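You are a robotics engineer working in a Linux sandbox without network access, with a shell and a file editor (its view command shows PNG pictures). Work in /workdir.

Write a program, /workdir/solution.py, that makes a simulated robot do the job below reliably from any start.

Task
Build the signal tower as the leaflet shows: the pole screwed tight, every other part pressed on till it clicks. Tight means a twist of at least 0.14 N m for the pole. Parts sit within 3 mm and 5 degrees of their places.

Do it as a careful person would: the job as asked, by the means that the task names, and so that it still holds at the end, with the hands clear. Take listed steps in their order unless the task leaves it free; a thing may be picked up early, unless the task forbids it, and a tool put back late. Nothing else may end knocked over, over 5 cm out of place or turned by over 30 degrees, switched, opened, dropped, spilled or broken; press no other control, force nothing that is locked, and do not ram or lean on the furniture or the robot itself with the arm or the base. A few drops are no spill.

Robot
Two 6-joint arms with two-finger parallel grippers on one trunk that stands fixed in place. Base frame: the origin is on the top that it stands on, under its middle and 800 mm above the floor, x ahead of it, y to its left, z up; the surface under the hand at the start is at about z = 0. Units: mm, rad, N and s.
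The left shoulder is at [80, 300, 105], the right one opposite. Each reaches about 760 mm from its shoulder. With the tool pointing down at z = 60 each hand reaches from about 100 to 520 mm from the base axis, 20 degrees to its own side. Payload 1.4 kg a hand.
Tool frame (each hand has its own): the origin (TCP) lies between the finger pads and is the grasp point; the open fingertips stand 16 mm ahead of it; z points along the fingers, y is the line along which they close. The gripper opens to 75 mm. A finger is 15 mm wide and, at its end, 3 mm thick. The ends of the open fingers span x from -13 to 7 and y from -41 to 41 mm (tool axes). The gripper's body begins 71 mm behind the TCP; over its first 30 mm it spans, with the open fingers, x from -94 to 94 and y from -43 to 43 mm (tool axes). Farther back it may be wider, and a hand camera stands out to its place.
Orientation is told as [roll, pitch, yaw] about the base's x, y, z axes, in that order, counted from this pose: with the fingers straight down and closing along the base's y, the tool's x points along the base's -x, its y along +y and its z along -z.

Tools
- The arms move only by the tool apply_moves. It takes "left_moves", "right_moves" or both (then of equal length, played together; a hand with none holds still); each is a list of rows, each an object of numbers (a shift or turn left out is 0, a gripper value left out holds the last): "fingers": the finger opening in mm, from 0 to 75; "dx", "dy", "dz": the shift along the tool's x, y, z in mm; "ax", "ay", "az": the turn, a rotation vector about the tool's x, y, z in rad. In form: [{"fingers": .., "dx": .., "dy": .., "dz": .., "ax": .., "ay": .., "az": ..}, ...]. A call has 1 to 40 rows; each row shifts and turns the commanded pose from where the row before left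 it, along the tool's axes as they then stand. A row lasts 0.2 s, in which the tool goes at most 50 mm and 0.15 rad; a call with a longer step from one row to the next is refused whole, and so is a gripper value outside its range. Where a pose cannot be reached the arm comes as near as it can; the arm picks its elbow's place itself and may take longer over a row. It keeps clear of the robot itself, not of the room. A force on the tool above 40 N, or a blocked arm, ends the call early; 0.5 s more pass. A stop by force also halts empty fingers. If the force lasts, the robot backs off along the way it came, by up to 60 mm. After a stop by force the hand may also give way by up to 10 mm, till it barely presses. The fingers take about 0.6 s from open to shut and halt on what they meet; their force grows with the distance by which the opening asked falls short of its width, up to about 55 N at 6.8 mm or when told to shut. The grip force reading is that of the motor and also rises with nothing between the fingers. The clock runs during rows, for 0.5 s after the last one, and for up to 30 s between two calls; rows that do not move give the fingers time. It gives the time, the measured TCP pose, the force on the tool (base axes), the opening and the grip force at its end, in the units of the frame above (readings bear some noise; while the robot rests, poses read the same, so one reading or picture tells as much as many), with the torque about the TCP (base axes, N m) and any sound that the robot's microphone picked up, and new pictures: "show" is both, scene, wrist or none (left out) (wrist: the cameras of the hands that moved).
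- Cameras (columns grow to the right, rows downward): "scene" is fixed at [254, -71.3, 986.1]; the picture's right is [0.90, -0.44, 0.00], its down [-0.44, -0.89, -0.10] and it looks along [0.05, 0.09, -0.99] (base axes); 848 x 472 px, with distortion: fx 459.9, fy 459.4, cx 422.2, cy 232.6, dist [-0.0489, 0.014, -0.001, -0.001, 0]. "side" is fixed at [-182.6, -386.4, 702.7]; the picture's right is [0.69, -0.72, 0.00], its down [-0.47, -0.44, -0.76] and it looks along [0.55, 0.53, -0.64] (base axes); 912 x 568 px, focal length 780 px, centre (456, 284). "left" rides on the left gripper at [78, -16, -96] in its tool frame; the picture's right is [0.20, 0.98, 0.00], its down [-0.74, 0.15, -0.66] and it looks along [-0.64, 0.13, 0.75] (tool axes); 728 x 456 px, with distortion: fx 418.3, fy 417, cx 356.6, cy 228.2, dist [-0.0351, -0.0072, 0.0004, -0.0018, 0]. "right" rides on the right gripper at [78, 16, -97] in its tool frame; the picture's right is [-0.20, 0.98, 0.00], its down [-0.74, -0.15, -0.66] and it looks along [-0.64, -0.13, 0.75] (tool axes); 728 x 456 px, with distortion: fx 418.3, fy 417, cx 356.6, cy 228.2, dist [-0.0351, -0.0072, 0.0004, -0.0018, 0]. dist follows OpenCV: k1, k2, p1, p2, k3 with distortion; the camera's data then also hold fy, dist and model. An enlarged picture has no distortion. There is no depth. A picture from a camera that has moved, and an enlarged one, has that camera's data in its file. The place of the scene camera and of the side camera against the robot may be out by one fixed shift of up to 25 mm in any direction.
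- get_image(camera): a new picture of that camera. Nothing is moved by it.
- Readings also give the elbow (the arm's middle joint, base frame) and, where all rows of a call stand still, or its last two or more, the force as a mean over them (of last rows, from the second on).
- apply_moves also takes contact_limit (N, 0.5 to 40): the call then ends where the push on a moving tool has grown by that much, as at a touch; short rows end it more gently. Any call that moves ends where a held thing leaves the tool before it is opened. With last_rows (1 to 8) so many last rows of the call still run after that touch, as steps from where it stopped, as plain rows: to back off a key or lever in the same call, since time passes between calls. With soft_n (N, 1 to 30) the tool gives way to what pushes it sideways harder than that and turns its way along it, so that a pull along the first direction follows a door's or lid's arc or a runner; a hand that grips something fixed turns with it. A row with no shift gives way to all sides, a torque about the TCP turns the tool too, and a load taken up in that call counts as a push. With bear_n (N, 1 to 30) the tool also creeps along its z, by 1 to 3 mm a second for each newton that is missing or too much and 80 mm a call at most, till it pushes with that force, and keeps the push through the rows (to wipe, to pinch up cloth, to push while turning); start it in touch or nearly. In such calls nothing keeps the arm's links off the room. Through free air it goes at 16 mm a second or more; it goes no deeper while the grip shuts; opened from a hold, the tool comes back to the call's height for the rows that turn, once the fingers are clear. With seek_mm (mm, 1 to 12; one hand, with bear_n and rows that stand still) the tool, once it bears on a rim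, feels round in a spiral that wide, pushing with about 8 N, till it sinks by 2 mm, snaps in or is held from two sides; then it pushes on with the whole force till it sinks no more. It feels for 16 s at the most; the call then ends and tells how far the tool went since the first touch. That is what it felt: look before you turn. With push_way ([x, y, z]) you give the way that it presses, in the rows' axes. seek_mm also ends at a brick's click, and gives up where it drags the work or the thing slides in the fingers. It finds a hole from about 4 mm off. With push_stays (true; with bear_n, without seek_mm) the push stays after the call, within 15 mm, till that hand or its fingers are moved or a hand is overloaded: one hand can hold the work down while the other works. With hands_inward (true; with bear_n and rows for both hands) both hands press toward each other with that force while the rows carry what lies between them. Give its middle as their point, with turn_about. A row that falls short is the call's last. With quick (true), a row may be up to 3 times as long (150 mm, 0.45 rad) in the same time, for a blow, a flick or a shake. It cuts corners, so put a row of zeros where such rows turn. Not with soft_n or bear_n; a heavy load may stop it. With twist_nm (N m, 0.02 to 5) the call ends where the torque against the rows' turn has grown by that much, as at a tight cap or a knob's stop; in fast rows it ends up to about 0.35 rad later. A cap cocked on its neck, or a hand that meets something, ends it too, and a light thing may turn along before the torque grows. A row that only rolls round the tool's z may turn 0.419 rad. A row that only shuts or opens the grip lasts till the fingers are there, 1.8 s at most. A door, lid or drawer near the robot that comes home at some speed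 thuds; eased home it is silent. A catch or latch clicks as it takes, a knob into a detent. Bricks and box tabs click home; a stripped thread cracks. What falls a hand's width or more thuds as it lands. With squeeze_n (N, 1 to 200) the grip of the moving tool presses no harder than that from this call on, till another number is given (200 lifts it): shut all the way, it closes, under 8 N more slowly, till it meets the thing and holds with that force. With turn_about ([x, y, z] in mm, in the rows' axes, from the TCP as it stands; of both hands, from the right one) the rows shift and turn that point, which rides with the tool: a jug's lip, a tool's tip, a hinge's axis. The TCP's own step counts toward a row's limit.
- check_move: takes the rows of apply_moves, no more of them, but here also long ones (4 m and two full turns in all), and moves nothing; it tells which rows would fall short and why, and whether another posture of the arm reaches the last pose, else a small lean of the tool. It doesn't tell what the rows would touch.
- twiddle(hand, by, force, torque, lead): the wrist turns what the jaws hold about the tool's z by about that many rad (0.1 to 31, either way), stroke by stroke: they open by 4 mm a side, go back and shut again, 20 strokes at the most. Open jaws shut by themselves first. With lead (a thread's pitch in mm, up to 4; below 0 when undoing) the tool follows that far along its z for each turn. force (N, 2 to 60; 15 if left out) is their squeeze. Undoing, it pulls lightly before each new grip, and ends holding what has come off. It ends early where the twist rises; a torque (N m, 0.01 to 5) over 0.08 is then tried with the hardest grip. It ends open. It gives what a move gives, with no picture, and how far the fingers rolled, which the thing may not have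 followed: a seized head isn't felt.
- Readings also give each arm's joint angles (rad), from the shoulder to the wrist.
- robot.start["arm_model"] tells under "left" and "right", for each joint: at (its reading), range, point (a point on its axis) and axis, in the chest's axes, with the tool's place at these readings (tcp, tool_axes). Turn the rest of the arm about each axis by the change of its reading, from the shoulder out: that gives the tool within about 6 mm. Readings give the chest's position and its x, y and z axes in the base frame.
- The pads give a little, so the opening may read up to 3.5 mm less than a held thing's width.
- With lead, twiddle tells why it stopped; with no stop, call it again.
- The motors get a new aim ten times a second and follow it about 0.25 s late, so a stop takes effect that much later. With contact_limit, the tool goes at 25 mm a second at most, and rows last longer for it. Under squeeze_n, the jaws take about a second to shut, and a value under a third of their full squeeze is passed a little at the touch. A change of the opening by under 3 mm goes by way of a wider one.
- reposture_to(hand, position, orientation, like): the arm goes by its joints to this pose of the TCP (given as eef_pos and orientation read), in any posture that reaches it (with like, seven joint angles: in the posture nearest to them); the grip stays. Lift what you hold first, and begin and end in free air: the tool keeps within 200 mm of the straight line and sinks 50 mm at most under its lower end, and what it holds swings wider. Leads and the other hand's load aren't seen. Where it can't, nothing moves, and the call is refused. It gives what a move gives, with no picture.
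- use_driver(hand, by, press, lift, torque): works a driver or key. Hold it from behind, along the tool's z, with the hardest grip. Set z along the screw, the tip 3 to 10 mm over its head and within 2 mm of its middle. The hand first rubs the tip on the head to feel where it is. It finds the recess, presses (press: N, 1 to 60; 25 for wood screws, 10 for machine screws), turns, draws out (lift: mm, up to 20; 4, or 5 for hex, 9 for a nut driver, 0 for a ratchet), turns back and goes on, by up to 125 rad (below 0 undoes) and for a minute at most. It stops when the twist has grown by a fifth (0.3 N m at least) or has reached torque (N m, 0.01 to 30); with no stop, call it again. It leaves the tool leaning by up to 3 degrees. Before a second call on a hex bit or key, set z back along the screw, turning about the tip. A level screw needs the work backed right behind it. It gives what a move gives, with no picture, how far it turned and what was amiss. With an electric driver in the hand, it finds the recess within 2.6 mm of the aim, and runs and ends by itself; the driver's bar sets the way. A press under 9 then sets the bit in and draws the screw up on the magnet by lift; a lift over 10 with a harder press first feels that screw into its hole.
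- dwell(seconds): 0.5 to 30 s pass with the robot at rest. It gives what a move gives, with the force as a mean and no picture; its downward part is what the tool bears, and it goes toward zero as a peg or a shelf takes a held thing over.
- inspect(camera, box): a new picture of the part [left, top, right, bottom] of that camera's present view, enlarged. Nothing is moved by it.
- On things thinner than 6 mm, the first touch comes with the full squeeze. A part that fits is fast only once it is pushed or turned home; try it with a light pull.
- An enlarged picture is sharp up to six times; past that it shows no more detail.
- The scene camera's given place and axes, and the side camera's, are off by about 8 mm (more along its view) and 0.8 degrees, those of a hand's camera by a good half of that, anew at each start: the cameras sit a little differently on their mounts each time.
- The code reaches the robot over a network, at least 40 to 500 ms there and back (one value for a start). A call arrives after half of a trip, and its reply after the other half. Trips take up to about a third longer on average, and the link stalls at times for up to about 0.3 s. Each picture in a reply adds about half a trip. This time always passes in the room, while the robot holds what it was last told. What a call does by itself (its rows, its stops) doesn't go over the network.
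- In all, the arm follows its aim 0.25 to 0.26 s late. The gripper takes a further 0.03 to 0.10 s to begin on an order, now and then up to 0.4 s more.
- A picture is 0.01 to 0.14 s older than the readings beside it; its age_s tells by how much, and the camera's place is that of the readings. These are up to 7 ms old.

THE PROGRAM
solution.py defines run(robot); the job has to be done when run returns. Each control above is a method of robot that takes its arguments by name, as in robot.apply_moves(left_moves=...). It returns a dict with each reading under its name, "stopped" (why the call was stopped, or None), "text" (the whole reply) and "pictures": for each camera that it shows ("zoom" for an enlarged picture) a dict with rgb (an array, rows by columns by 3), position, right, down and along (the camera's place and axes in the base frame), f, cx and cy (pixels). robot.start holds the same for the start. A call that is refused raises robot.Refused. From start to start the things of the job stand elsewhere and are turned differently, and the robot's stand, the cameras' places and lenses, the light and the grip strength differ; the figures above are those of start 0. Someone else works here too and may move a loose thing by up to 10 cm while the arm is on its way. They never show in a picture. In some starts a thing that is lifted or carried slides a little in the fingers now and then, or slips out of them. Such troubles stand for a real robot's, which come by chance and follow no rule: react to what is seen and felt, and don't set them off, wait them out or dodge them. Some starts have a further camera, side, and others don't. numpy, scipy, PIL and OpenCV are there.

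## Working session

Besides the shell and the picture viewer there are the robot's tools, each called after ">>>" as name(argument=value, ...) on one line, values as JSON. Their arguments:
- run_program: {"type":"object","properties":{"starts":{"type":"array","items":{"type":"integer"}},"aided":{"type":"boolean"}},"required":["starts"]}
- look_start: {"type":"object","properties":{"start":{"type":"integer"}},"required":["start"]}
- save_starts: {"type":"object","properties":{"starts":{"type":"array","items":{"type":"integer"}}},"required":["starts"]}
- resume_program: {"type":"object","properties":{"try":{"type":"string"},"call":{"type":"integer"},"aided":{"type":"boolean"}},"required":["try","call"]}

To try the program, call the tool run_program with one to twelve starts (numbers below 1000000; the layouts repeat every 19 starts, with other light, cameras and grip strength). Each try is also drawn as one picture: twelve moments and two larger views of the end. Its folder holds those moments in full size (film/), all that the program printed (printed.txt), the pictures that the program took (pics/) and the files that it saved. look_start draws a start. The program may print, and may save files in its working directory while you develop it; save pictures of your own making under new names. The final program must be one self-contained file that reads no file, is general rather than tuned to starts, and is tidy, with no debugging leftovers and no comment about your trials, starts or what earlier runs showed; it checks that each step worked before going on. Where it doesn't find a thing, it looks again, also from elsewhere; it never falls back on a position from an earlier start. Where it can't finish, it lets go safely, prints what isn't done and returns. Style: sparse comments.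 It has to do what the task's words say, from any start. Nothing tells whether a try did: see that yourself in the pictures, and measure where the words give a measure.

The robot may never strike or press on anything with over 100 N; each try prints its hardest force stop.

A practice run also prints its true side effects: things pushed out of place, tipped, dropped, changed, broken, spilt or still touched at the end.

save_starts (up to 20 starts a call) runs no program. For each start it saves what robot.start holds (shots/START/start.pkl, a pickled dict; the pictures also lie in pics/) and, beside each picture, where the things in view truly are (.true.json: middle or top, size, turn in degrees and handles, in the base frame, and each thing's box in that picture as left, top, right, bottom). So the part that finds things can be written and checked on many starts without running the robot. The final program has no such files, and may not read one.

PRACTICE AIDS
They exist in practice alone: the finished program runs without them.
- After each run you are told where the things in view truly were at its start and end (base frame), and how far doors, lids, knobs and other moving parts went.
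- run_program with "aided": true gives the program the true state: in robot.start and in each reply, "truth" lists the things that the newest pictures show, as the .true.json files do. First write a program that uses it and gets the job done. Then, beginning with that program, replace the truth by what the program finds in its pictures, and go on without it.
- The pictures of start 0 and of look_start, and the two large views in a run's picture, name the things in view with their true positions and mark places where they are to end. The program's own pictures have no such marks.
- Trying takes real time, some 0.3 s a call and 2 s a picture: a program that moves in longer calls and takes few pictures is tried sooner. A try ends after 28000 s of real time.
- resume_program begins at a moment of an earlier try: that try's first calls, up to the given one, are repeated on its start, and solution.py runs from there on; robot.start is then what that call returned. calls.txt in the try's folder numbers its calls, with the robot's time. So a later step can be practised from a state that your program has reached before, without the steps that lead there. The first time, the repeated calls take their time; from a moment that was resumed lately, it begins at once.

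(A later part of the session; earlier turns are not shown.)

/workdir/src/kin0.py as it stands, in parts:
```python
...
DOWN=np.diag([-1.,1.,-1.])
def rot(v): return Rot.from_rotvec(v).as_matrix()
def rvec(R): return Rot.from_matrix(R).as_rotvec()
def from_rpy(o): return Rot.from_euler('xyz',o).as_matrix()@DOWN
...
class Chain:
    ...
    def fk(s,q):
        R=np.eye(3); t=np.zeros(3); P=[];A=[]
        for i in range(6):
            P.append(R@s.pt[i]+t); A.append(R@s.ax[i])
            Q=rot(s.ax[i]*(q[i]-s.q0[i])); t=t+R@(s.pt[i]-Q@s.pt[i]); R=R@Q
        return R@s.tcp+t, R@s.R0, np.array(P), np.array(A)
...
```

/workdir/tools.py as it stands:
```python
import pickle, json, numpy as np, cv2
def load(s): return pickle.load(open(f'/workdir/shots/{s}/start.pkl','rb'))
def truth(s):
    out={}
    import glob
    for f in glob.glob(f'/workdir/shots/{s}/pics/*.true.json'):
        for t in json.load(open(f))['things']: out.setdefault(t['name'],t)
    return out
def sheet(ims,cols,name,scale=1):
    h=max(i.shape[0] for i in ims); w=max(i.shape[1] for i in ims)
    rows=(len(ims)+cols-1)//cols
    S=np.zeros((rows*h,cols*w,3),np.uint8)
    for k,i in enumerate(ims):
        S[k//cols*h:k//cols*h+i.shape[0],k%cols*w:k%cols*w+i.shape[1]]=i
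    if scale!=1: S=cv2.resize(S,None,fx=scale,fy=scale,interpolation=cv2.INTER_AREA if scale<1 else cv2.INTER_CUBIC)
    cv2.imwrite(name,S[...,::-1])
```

View /workdir/v/a.png

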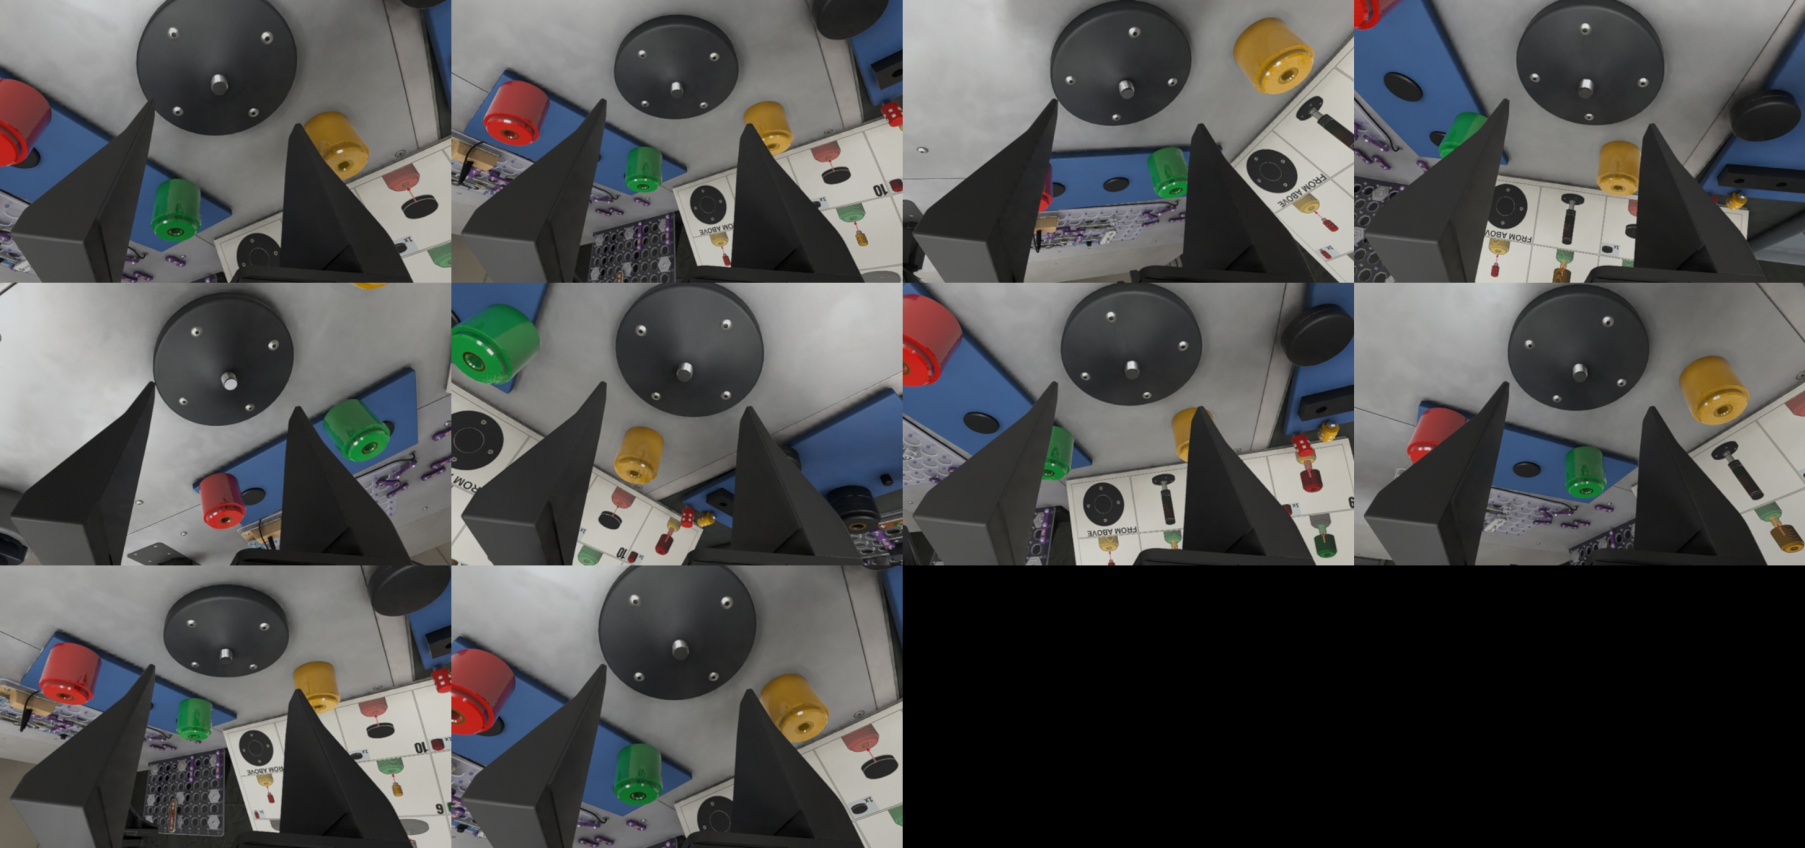

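View /workdir/runs/003_start11/film.png

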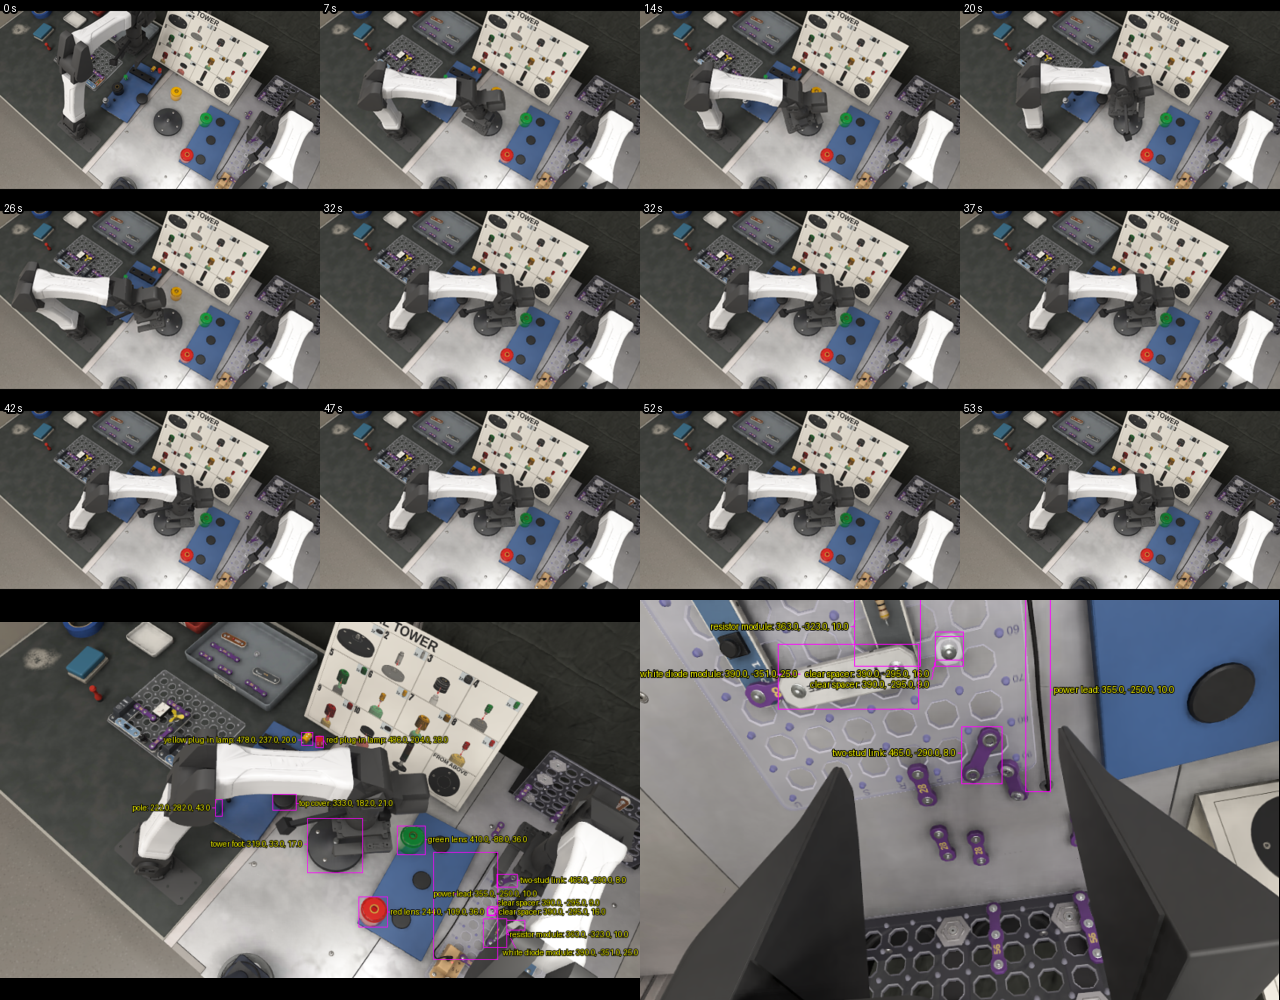

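```bash
cd /workdir; cat > an1.py <<'E'
import sys; sys.path.insert(0,'src')
from kin0 import *; from tools import *
from scipy.optimize import least_squares
np.set_printoptions(precision=2,suppress=True,linewidth=180)
S,log=pickle.load(open('runs/003_start11/log.pkl','rb'))
V=[r for h,p,R,r in log if r['pictures']]
# rough screw centres read off the contact sheet
g=[[(174,33),(267,38),(253,112),(178,111)],[(642,54),(714,57),(704,105),(645,105)],[(1070,80),(1134,32),(1172,83),(1116,118)],[(1585,29),(1643,82),(1589,117),(1531,81)],
[(196,331),(273,345),(250,407),(185,401)],[(641,330),(726,324),(726,396),(656,396)],[(1111,317),(1183,345),(1147,395),(1086,376)],[(1529,344),(1607,321),(1621,383),(1555,397)],[(191,623),(264,627),(258,668),(195,665)],[(635,600),(720,601),(713,677),(639,677)]]
crops=[];obs=[]
for k,(r,pts) in enumerate(zip(V,g)):
    P=r['pictures']['left']; im=P['rgb']; G=cv2.cvtColor(im,cv2.COLOR_RGB2GRAY).astype(float); o=[]
    for x,y in pts:
        x=x/.62-k%4*728; y=y/.62-k//4*456
        xi,yi=int(x),int(y); c=G[yi-14:yi+15,xi-14:xi+15]
        m=(c>np.median(c)*1.35).astype(np.uint8)
        h=cv2.convexHull(cv2.findNonZero(m)); M=cv2.moments(h)
        o.append((xi-14+M['m10']/M['m00'],yi-14+M['m01']/M['m00']))
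        crops.append(cv2.resize(im[yi-14:yi+15,xi-14:xi+15],None,fx=3,fy=3))
    obs.append(np.array(o))
sheet(crops,20,'v/a.png')
foot=np.array([319,33,0.])
def cam(P): return np.array([P['right'],P['down'],P['along']]).T, np.array(P['position'])
def proj(P,R,t,X):
    K=np.array([[P['f'],0,P['cx']],[0,P['fy'],P['cy']],[0,0,1]])
    return cv2.projectPoints((X-t)@R,np.zeros(3),np.zeros(3),K,np.array(P['dist'],float))[0][:,0]
def screws(r,z,yaw): 
    a=yaw+np.arange(4)*np.pi/2; return foot+np.c_[r*np.cos(a),r*np.sin(a),np.full(4,z)]
O=[]
for r,o in zip(V,obs):
    P=r['pictures']['left']; R,t=cam(P); u=proj(P,R,t,screws(45,16,np.radians(96+45)))
    d=np.linalg.norm(u[:,None]-o[None],axis=2); O.append(o[d.argmin(1)]); print(d.argmin(1),(O[-1]-u).mean(0))
pickle.dump(O,open('v/O.pkl','wb'))
for r,o in zip(V,O):
    P=r['pictures']['left']; R,t=cam(P); X=screws(45,16,np.radians(96+45))
    s=least_squares(lambda x:(proj(P,rot(x[3:])@R,t+x[:3],X)-o).ravel(),np.zeros(6))
    Rt=from_rpy(r['left_orientation']); p=np.array(r['left_eef_pos'])
    dt=t+s.x[:3]+rot(s.x[3:])@(p-t)-p
    print(np.array(r['left_joint angles']),'tcp',dt,'rot',np.degrees(s.x[3:]),'tool',np.degrees(Rt.T@s.x[3:]),Rt.T@dt,round(np.abs(s.fun).max(),2))
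E
python3 an1.py
```

```text
[1 3 2 2] [23.84 26.44]
[1 0 2 2] [16.79 -1.32]
[1 0 2 2] [10.86 -6.77]
[1 3 3 2] [-22.19  19.75]
[0 2 1 1] [27.49 -7.06]
[2 0 0 3] [-24.81   0.18]
[1 3 3 2] [-13.11  18.17]
[1 0 2 2] [18.56 -3.94]
[1 0 2 2] [18.35  2.02]
[1 3 3 2] [-1.54 23.79]
[0.81 0.51 0.   1.28 1.34 1.58 0.03] tcp [-68.13 -35.61  -2.12] rot [ 18.74 -22.17   6.89] tool [-28.98  -2.43  -6.64] [ 23.11 -73.33   1.54] 43.97
[0.85 0.04 0.   1.73 1.11 1.58 0.05] tcp [  0.43  62.24 -19.88] rot [-37.12  11.6    9.13] tool [ 30.77 -18.7  -17.29] [48.04 43.56  8.03] 36.29
[ 0.87  0.09  0.    1.8   0.99  1.59 -0.62] tcp [-13.23  29.15 -18.93] rot [-28.94   4.86  17.95] tool [  2.8  -24.9  -23.58] [ 33.2  -13.33  10.16] 42.98
[0.79 0.15 0.   1.72 1.   1.57 0.68] tcp [-12.31 -23.05 -58.52] rot [ 13.15 -34.35  23.9 ] tool [-20.94 -35.75 -14.39] [ 21.51 -14.68  58.56] 22.05
[ 0.88  0.15  0.    1.74  1.08  1.58 -1.31] tcp [ -96.86 -114.28    8.09] rot [ 57.74 -33.03   7.06] tool [ 5.95 66.54  3.49] [-149.4   -12.86   -4.7 ] 37.83
[0.75 0.24 0.   1.62 1.12 1.57 1.34] tcp [-48.39   4.6  -58.55] rot [ -0.41 -46.51  10.49] tool [ 26.07 -39.6   -5.1 ] [39.29 39.63 51.74] 31.88
[0.87 0.25 0.   1.56 1.17 1.64 0.42] tcp [-17.27 -34.41 -60.46] rot [ 12.26 -34.22  27.47] tool [-30.01 -25.95 -22.41] [ 11.56 -38.07  59.62] 25.25
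[ 0.81  0.23  0.    1.59  1.16  1.52 -0.33] tcp [-10.72  36.68 -24.04] rot [-34.4    4.88  15.84] tool [ 15.73 -29.18 -18.96] [41.34  5.26 17.37] 45.91
[ 0.87 -0.18  0.    2.02  0.88  1.59  0.06] tcp [-7.56 48.91 -3.28] rot [-28.26  11.95   6.07] tool [ 23.25 -12.04 -17.1 ] [ 38.16  28.56 -13.74] 36.83
[0.83 0.51 0.   1.28 1.35 1.58 0.03] tcp [-27.21 -33.86 -51.56] rot [ 19.09 -41.89  29.42] tool [-43.51 -15.15 -29.35] [ -5.12 -43.62  51.15] 31.82
```

```bash
cd /workdir; sed -i 's/96+45/96/g' an1.py; cat >> an1.py <<'E'
ch=Chain(S['arm_model']['left'],np.array(S['chest position']))
def model(x,r):
    q=np.array(r['left_joint angles'])[[0,1,3,4,5,6]]
    p0,R0,_,_=ch.fk(q); p1,R1,_,_=ch.fk(q+x[:6])
    P=r['pictures']['left']; R,t=cam(P)
    D=R1@R0.T
    Rc=D@R@rot(x[6:9]); tc=p1+D@(t-p0)+Rc@x[9:12]
    return Rc,tc
def res(x):
    X=screws(x[12],x[13],np.radians(96)+x[14])
    e=[(proj(r['pictures']['left'],*model(x,r),X)-o).ravel() for r,o in zip(V,O)]
    return np.r_[np.concatenate(e),x[:6]/.05,x[6:9]/.008,x[9:12]/4]
x=np.zeros(15); x[12:14]=45,16
s=least_squares(res,x); print(np.degrees(s.x[:9]),s.x[9:]); print(s.fun[:80].reshape(-1,8))
E
python3 an1.py
```

```text
[1 0 3 2] [-8.72 -6.17]
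[1 0 3 2] [-8.67 -1.58]
[1 0 3 2] [-12.48   8.49]
[1 0 3 2] [-0.22 -1.63]
[0 3 2 1] [-8.96 15.57]
[2 1 0 3] [ 9.84 -2.6 ]
[1 0 3 2] [-2.72 -6.01]
[1 0 3 2] [-9.17  2.42]
[1 0 3 2] [-7.6  1. ]
[1 0 3 2] [-3.5  -7.61]
[0.81 0.51 0.   1.28 1.34 1.58 0.03] tcp [ 2.28 -0.55  0.4 ] rot [ 1.77 -1.72 -2.15] tool [-2.45  0.02  2.17] [-2.01  1.22 -0.37] 0.81
[0.85 0.04 0.   1.73 1.11 1.58 0.05] tcp [ 9.68 -7.81 -0.21] rot [ 5.36  0.88 -1.79] tool [-2.55  4.47  2.49] [-11.9    1.55   3.28] 2.24
[ 0.87  0.09  0.    1.8   0.99  1.59 -0.62] tcp [ 4.68 -3.62  1.8 ] rot [ 5.69 -0.72 -1.  ] tool [-0.84  5.34  2.15] [-4.2   4.54 -0.18] 1.34
[0.79 0.15 0.   1.72 1.   1.57 0.68] tcp [  4.51 -10.07  -5.32] rot [ 6.71 -0.2  -1.28] tool [-6.3   0.88  2.48] [-4.31 -8.4   7.81] 1.51
[ 0.88  0.15  0.    1.74  1.08  1.58 -1.31] tcp [ 7.62 -3.91  4.81] rot [ 6.43 -0.99 -2.62] tool [2.99 5.35 3.42] [ 1.01  9.15 -3.42] 1.56
[0.75 0.24 0.   1.62 1.12 1.57 1.34] tcp [ 7.85 -8.88 -1.87] rot [ 4.33  1.7  -1.22] tool [-4.5  -0.79  1.51] [ -1.47 -11.3    3.76] 0.79
[0.87 0.25 0.   1.56 1.17 1.64 0.42] tcp [6.24 0.58 3.32] rot [ 1.18  1.79 -2.5 ] tool [0.13 2.13 2.5 ] [-5.9   3.15 -2.35] 1.1
[ 0.81  0.23  0.    1.59  1.16  1.52 -0.33] tcp [ 3.3  -2.61 -2.85] rot [ 2.97 -1.19 -1.55] tool [-2.02  2.19  1.93] [-3.2   1.91  3.46] 1.92
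[ 0.87 -0.18  0.    2.02  0.88  1.59  0.06] tcp [12.05 -3.25 -0.74] rot [ 3.99  1.34 -3.16] tool [-0.36  3.81  3.61] [-9.47  6.41  5.06] 3.37
[0.83 0.51 0.   1.28 1.35 1.58 0.03] tcp [ 6.77 -0.02  2.37] rot [ 0.31  2.06 -3.56] tool [1.28 1.63 3.57] [-4.73  4.87 -2.3 ] 0.97
[ 1.19  0.85  3.53 -4.82  3.19 -0.98  2.83 -0.13 -0.05] [-1.68 10.56 -4.87 45.19  2.45  0.01]
[[ 3.07 -1.72  1.97  0.71  0.97  3.06  3.66  3.28]
 [ 1.54  1.29  0.55  2.31  3.52 -2.77 -2.03 -0.42]
 [ 1.04 -1.19  1.4   1.19  1.45 -3.52 -0.16 -1.14]
 [-0.89  0.96 -3.09 -2.12  3.56 -5.42 -1.08 -2.17]
 [ 0.58 -2.14  0.66  1.55 -2.4  -1.99  0.78 -1.14]
 [ 0.94  2.98 -1.11 -1.15 -0.85 -2.14  2.04 -0.12]
 [ 3.55  1.    1.4   0.29  1.35  2.96  0.47 -0.65]
 [-3.37 -0.91 -2.97  1.17  0.66  0.72 -4.23  0.03]
 [ 0.79  1.82  0.29  0.87  2.21 -3.27 -6.8  -2.06]
 [ 0.21  0.31 -2.8   1.88 -3.72  4.11 -3.53  2.28]]
```

```bash
cd /workdir; cat > src/expbase.py <<'E'
import pickle, cv2
np.set_printoptions(precision=2,suppress=True,linewidth=160)
def pose(r,h): return np.array(r[h+'_eef_pos']),from_rpy(r[h+'_orientation'])
def rows_between(p0,R0,p1,R1,step=30,turn=.12):
    w=rvec(R0.T@R1); n=int(max(1,np.ceil(np.linalg.norm(p1-p0)/step),np.ceil(np.linalg.norm(w)/turn)))
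    out=[];R=R0
    for k in range(n):
        d=R.T@(p1-p0)/n
        out.append(dict(zip(('dx','dy','dz','ax','ay','az'),map(float,np.r_[d,w/n])))); R=R@rot(w/n)
    return out
def ori(az,lean,roll=0): return rot([0,0,np.radians(az)])@rot([0,-np.radians(lean),0])@DOWN@rot([0,0,np.radians(roll)])
class X:
    def __init__(s,robot):
        s.robot=robot; s.S=S=robot.start; s.log=[]; s.last=S
        s.T={t['name']:t for t in S.get('truth',[])}
        s.cmd={h:pose(S,h) for h in ('left','right')}
        s.ch={h:Chain(S['arm_model'][h],np.array(S['chest position'])) for h in s.cmd} if 'arm_model' in S else None
    def go(s,h,p,R,tag='',fingers=None,step=30,**k):
        p=np.array(p,float)
        rows=rows_between(*s.cmd[h],p,R,step)
        if fingers is not None: rows[0]['fingers']=fingers
        r=s.robot.apply_moves(**{h+'_moves':rows},**k); s.cmd[h]=(p,R)
        return s.note(h,r,tag)
    def note(s,h,r,tag=''):
        p,R=s.cmd[h]; pm,Rm=pose(r,h)
        print(tag,h,r['time_s'],'cmd',p,'err',pm-p,np.degrees(rvec(Rm@R.T)),'F',r[h+'_wrist_force'],r[h+'_moment'],'open',r[h+'_opening'],r[h+'_gripper_force'],r['stopped'])
        ex=[l for l in r['text'].split('\n') if not l.startswith(('left_','right_','time_s','chest','left joints','right joints'))]
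        if ex: print('    ',ex)
        s.log.append((tag,h,r)); s.last=r; return r
    def zoom(s,cam,P,Xw,half,tag):
        v=np.array([P['right'],P['down'],P['along']])@(np.array(Xw)-P['position']); u=P['f']*v[:2]/v[2]+[P['cx'],P['cy']]; w=half*P['f']/v[2]
        H,W=P['rgb'].shape[:2]
        r=s.robot.inspect(camera=cam,box=[float(max(0,u[0]-w)),float(max(0,u[1]-w)),float(min(W,u[0]+w)),float(min(H,u[1]+w))]); s.log.append((tag,cam,r)); return r
    def save(s): pickle.dump((s.S,s.log),open('log.pkl','wb'))
E
cat > src/exp2.py <<'E'
def run(robot):
    x=X(robot); T=x.T
    for h,name,lean,dist in [('left','terminal unit',25,200),('left','top cover',25,200),('left','red plug-in lamp',25,200),('left','tower foot',25,260),('left','yellow plug-in lamp',15,220),('right','green lens',25,200),('right','yellow lens',10,200),('right','red lens',25,200)]:
        c=np.array(T[name]['centre']); sh=np.array([60,300 if h=='left' else -300])
        az=np.degrees(np.arctan2(c[1]-sh[1],c[0]-sh[0])); R=ori(az,lean)
        sg=1 if h=='left' else -1
        ray=R@np.array([-.42,.13*sg,.9]); p=c-dist*ray-R@np.array([78,-16*sg,-96.]); p[2]=max(p[2],95)
        r=x.go(h,p,R,name,show='wrist')
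        x.zoom(h,r['pictures'][h],c,{'tower foot':80}.get(name,30 if 'lamp' in name else 50),name)
        if name=='yellow plug-in lamp': x.go(h,[330,300,150],ori(0,10))
    P=x.S['pictures']
    for name in ('pole','yellow lens','green plug-in lamp'):
        for cam in ('side','scene'):
            try: x.zoom(cam,P[cam],T[name]['centre'],60,name)
            except Exception as e: print(e)
    x.go('right',[230,-120,200],ori(50,48))
    for roll,f in ((0,75),(90,75),(90,50),(90,17),(90,0),(0,0)):
        x.go('left',[340,20,140],ori(-40,0,roll),fingers=f)
        x.go('left',[340,20,140],ori(-40,0,roll),f'grip{roll} {f}',show='wrist')
        r=robot.get_image(camera='right'); x.log.append((f'R grip{roll} {f}','right',r))
    x.save()
E
cat src/kin0.py src/expbase.py src/exp2.py > solution.py
```

```text
(no output)
```

>>> run_program(starts=[9], aided=true)

```text
start 9: the program ran to its end; ended at 41 s after 42 calls; force stops 0; side effects: none; picture: runs/004_start9/film.png
truly, at the start (base frame, mm): tower foot middle [273.0, 16.0, 17.0], turned -138.0 degrees; pole middle [171.0, 171.0, 13.0], turned -94.0 degrees; terminal unit middle [373.0, 166.0, 31.0], turned 57.0 degrees; green plug-in lamp middle [545.0, 256.0, 8.0], turned 70.0 degrees; green lens middle [477.0, -229.0, 36.0], turned -17.0 degrees; yellow plug-in lamp middle [453.0, 318.0, 9.0], turned -171.0 degrees; yellow lens middle [186.0, -122.0, 25.0], turned -124.0 degrees; red plug-in lamp middle [276.0, 135.0, 16.0], turned -113.0 degrees; red lens middle [456.0, -89.0, 30.0], turned -153.0 degrees; top cover middle [267.0, 253.0, 22.0], turned -80.0 degrees; clear spacer middle [390.0, -345.0, 16.0], turned -90.0 degrees; power lead middle [355.0, -300.0, 10.0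]; clear spacer middle [390.0, -345.0, 9.0], turned -90.0 degrees; two-stud link middle [465.0, -340.0, 8.0], turned -34.0 degrees; resistor module middle [363.0, -373.0, 10.0], turned 0.0 degrees; lamp board middle [365.0, 212.0, 12.0], turned -94.0 degrees
truly, at the end (base frame, mm): tower foot middle [273.0, 16.0, 17.0], turned -138.0 degrees; pole middle [171.0, 171.0, 13.0], turned -94.0 degrees; terminal unit middle [373.0, 166.0, 31.0], turned 57.0 degrees; green plug-in lamp middle [545.0, 256.0, 8.0], turned 70.0 degrees; green lens middle [477.0, -229.0, 36.0], turned -17.0 degrees; yellow plug-in lamp middle [453.0, 318.0, 9.0], turned -171.0 degrees; yellow lens middle [186.0, -122.0, 25.0], turned -124.0 degrees; red plug-in lamp middle [276.0, 135.0, 16.0], turned -113.0 degrees; red lens middle [456.0, -89.0, 30.0], turned -153.0 degrees; top cover middle [267.0, 253.0, 22.0], turned -80.0 degrees; lamp board middle [365.0, 212.0, 12.0], turned -94.0 degrees; lens board middle [366.0, -185.0, 8.0], turned -91.0 degrees; power plug middle [256.0, -320.0, 39.0], turned -90.0 degrees; power block middle [250.0, -331.0, 17.0], turned -90.0 degrees; leaflet middle [626.0, 13.0, 133.0], turned -90.0 degrees; power lead middle [355.0, -300.0, 10.0]
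0.0 None
 left 11.3 cmd [330. 300. 150.] err [ 7.6 -1.9 -2.5] [ 0.   -0.71  0.4 ] F [2.0, -0.3, 1.0] [0.05, 0.0, 0.02] open 75.0 0.1 None
green lens right 12.9 cmd [ 434.96 -226.01  109.59] err [ 1.54 -1.59 -2.19] [-0.01  0.71 -0.22] F [2.0, 0.6, 0.1] [0.03, 0.05, 0.03] open 75.3 0.1 None
yellow lens right 15.8 cmd [ 166.   -132.95  106.68] err [2.3  3.45 2.62] [ 0.57 -0.13  0.22] F [0.1, -0.3, 0.3] [-0.03, 0.01, -0.01] open 75.3 0.0 None
red lens right 18.4 cmd [415.17 -99.43 103.59] err [-6.37 -0.77 -0.09] [-0.37  0.47  0.49] F [-0.8, 0.0, 1.2] [-0.04, 0.0, 0.03] open 75.3 0.1 None
 right 21.6 cmd [ 230. -120.  200.] err [3.  0.9 4.6] [ 0.85 -0.52  0.08] F [0.1, -0.7, -0.2] [0.04, -0.01, 0.02] open 75.3 0.0 None
 left 24.2 cmd [340.  20. 140.] err [-0.3 33.5  0.5] [-0.71 -1.77  5.  ] F [-2.6, 2.3, -1.2] [-0.03, -0.03, -0.01] open 75.0 0.0 None
     ['left hand out of reach, approached as far as the arm can: row 9 (row 9: joint 4 at its end (1 is at the shoulder); short by 7.0 mm and 0.017 rad)']
grip0 75 left 25.0 cmd [340.  20. 140.] err [-0.3 33.2  0.4] [-0.71 -1.77  5.  ] F [-1.5, 0.9, -0.9] [0.01, -0.04, 0.01] open 75.0 0.0 None
 left 28.8 cmd [340.  20. 140.] err [ 0.7 32.9 -2.5] [-0.36 -0.95  5.32] F [1.4, -1.4, 0.7] [0.04, -0.01, 0.03] open 75.0 0.0 None
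grip90 75 left 29.6 cmd [340.  20. 140.] err [ 0.7 32.8 -2.6] [-0.33 -0.9   5.32] F [1.0, -1.5, 1.4] [-0.01, -0.01, -0.03] open 75.0 0.0 None
 left 30.8 cmd [340.  20. 140.] err [ 0.4 32.5 -2.6] [-0.24 -0.97  5.21] F [1.6, -0.8, 0.0] [0.0, 0.02, 0.01] open 49.9 0.2 None
grip90 50 left 31.6 cmd [340.  20. 140.] err [ 0.3 32.5 -2.6] [-0.24 -0.97  5.21] F [0.1, -1.1, 0.9] [0.0, 0.02, 0.02] open 49.9 0.1 None
 left 33.0 cmd [340.  20. 140.] err [ 0.3 32.5 -2.5] [-0.31 -1.06  5.21] F [0.6, 0.0, -0.4] [0.01, 0.04, 0.01] open 16.9 0.0 None
grip90 17 left 33.8 cmd [340.  20. 140.] err [ 0.3 32.5 -2.5] [-0.31 -1.06  5.21] F [1.1, -0.6, 0.0] [0.0, 0.04, 0.02] open 16.9 0.1 None
 left 35.1 cmd [340.  20. 140.] err [ 0.2 32.5 -2.5] [-0.31 -1.06  5.21] F [1.0, -0.1, -0.2] [0.03, 0.02, 0.0] open 0.0 40.4 None
grip90 0 left 35.9 cmd [340.  20. 140.] err [ 0.2 32.5 -2.5] [-0.31 -1.06  5.21] F [1.1, -1.3, 0.6] [0.0, 0.02, 0.02] open 0.0 40.6 None
 left 39.5 cmd [340.  20. 140.] err [-1.4 31.7  2. ] [-0.84 -1.53  3.79] F [1.5, -1.0, 0.1] [0.01, -0.01, -0.04] open 0.0 40.6 None
grip0 0 left 40.3 cmd [340.  20. 140.] err [-1.4 31.7  1.8] [-0.84 -1.53  3.79] F [0.3, -0.1, -0.3] [0.01, -0.03, -0.04] open 0.0 40.8 None
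```

```bash
cd /workdir; python3 -c "
from tools import *
S,log=pickle.load(open('runs/004_start9/log.pkl','rb'))
Z=[(t,h,r['pictures']['zoom']['rgb']) for t,h,r in log if 'zoom' in r['pictures']]
print([(t,h,i.shape) for t,h,i in Z])
def crop(i):
    H,W=i.shape[:2]; i=i[:,max(0,(W-H)//2):(W+H)//2]; return cv2.resize(i,(440,440))
sheet([crop(i) for t,h,i in Z],4,'v/a.png')
sheet([r['pictures']['right']['rgb'] for t,h,r in log if t.startswith('R g')]+[r['pictures']['left']['rgb'] for t,h,r in log if t.startswith('grip90')][1:],3,'v/b.png',.85)
"
```

```text
[('terminal unit', 'left', (453, 728, 3)), ('top cover', 'left', (453, 728, 3)), ('red plug-in lamp', 'left', (453, 728, 3)), ('tower foot', 'left', (453, 728, 3)), ('yellow plug-in lamp', 'left', (453, 728, 3)), ('green lens', 'right', (453, 728, 3)), ('yellow lens', 'right', (453, 728, 3)), ('red lens', 'right', (453, 728, 3)), ('pole', 'side', (568, 912, 3)), ('pole', 'scene', (475, 848, 3)), ('yellow lens', 'side', (568, 912, 3)), ('yellow lens', 'scene', (475, 848, 3)), ('green plug-in lamp', 'side', (568, 912, 3)), ('green plug-in lamp', 'scene', (475, 848, 3))]
```

View /workdir/v/a.png

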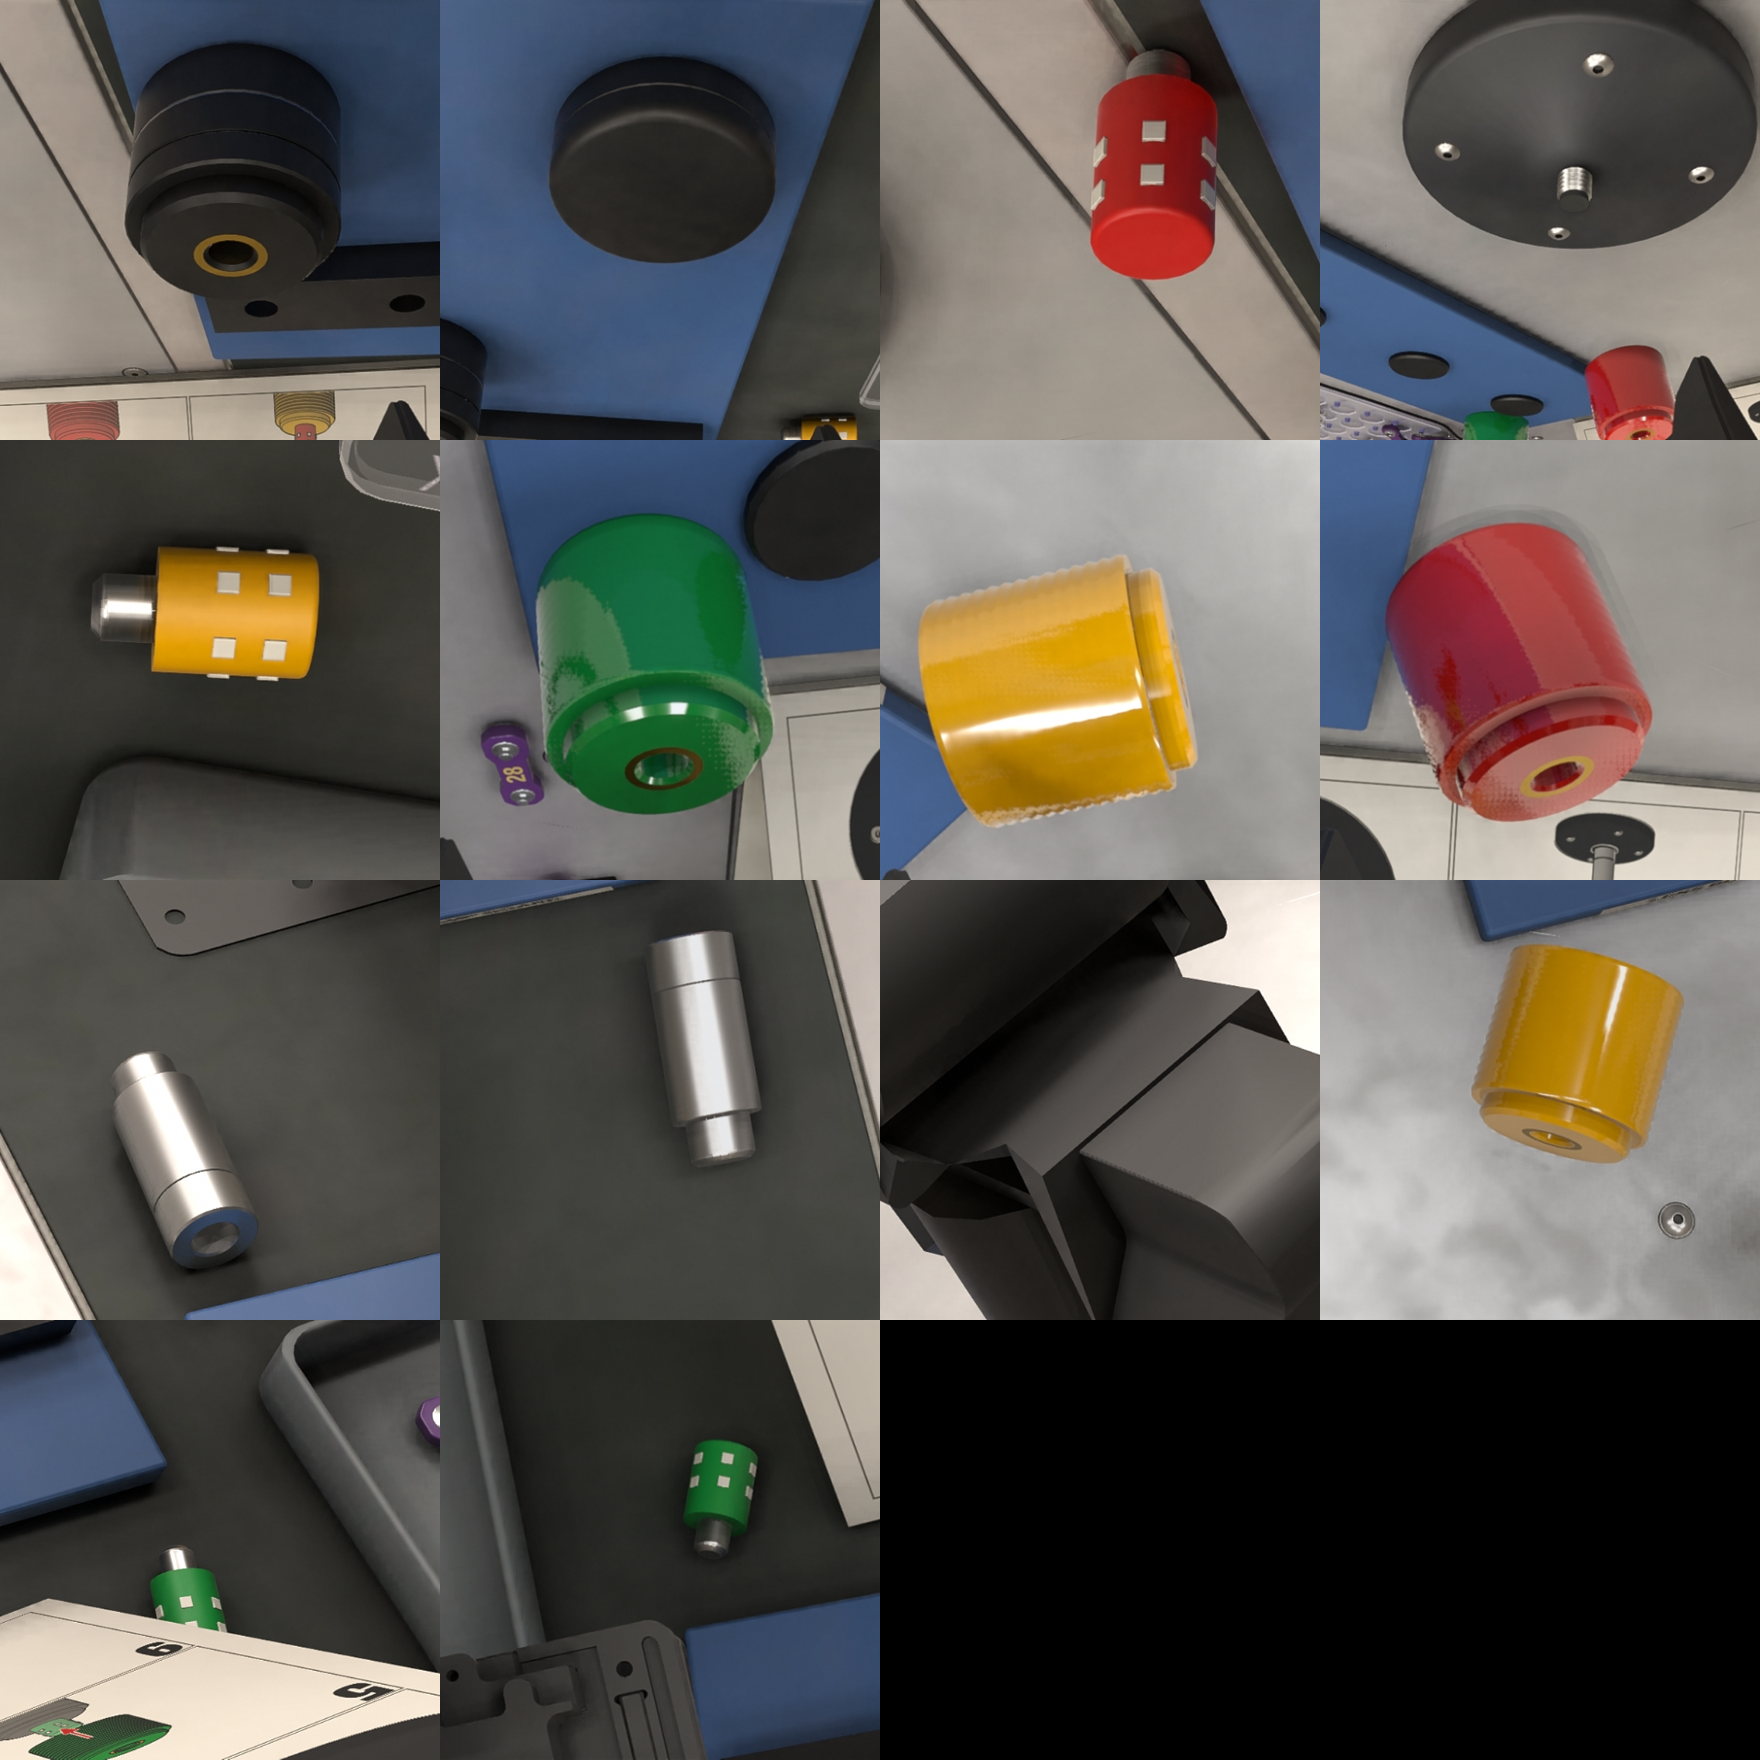

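View /workdir/v/b.png

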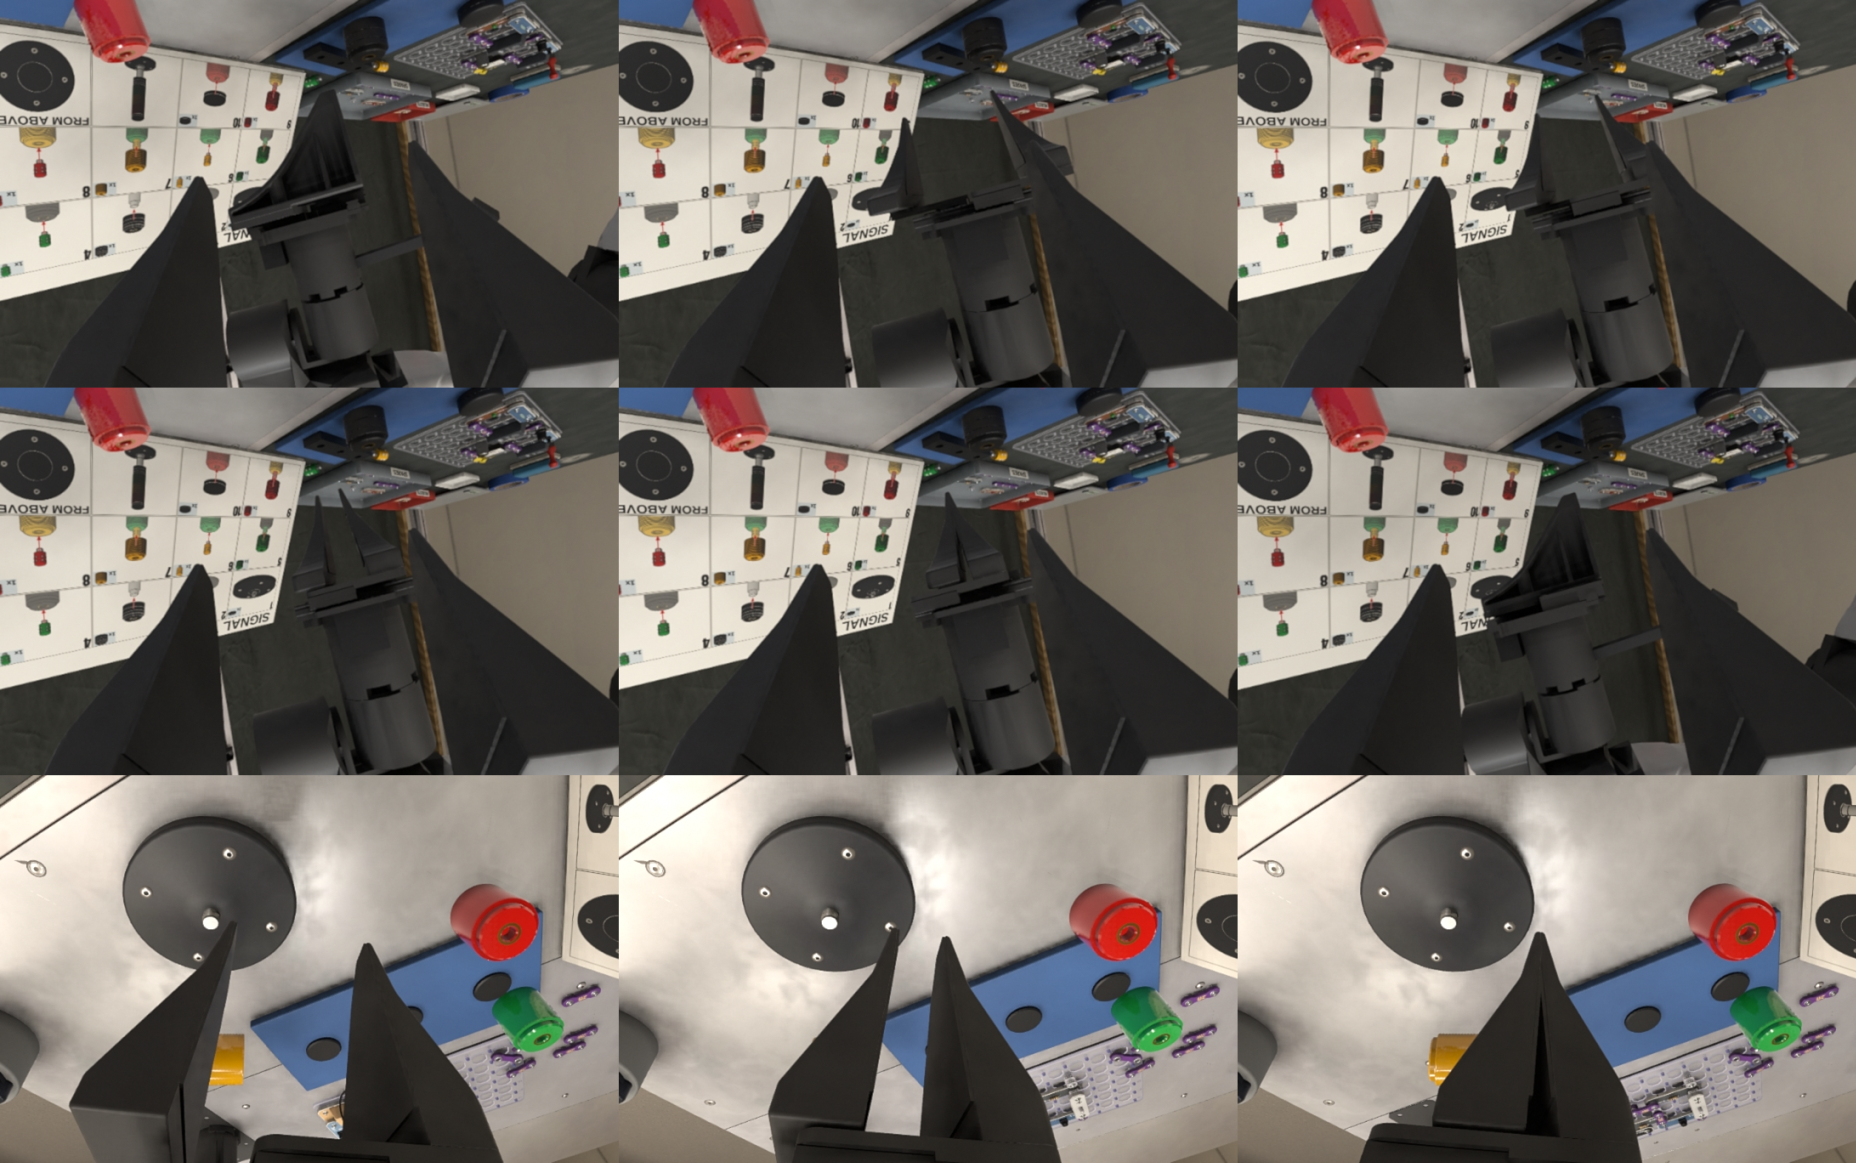

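```bash
cd /workdir; cat > an2.py <<'E'
import sys; sys.path.insert(0,'src')
from kin0 import *; from tools import *
S,log=pickle.load(open('runs/004_start9/log.pkl','rb'))
def cam(P): return np.array([P['right'],P['down'],P['along']]).T, np.array(P['position'])
def proj(P,X):
    R,t=cam(P); K=np.array([[P['f'],0,P['cx']],[0,P['fy'],P['cy']],[0,0,1]])
    return cv2.projectPoints((X-t)@R,np.zeros(3),np.zeros(3),K,np.array(P['dist'],float))[0][:,0]
L={t:r for t,h,r in log}
ims=[]
for tag,ax in (('grip0 0',0),('grip90 75',1),('grip90 0',1)):
    r=L[tag]; p=np.array(r['left_eef_pos']); R=from_rpy(r['left_orientation']); P=L['R '+tag]['pictures']['right']
    a,z=np.meshgrid(np.arange(-140,130,.4),np.arange(-260,40,.4))
    X=np.zeros(a.shape+(3,)); X[...,ax]=a; X[...,2]=z
    u=proj(P,X.reshape(-1,3)@R.T+p).reshape(a.shape+(2,)).astype(np.float32)
    print(R.T@(np.array(P['position'])-p))
    im=cv2.remap(P['rgb'],u[...,0],u[...,1],cv2.INTER_CUBIC); im=(255*(im/255)**.5).astype(np.uint8)
    for v in range(-140,130,20): cv2.line(im,(int((v+140)/.4),0),(int((v+140)/.4),800),(0,255,255) if v else (255,0,0),1); cv2.putText(im,str(v),(int((v+140)/.4),12),0,.4,(255,0,0))
    for v in range(-260,40,20): cv2.line(im,(0,int((v+260)/.4)),(800,int((v+260)/.4)),(0,255,255) if v else (255,0,0),1); cv2.putText(im,str(v),(0,int((v+260)/.4)),0,.4,(255,0,0))
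    ims.append(im)
sheet(ims,3,'v/a.png')
E
python3 an2.py
```

```text
[   7.12721103 -323.24295888  -67.56050915]
[-324.84001012  -17.18988241  -72.30937538]
[-324.26577897  -16.59179831  -72.68202543]
```

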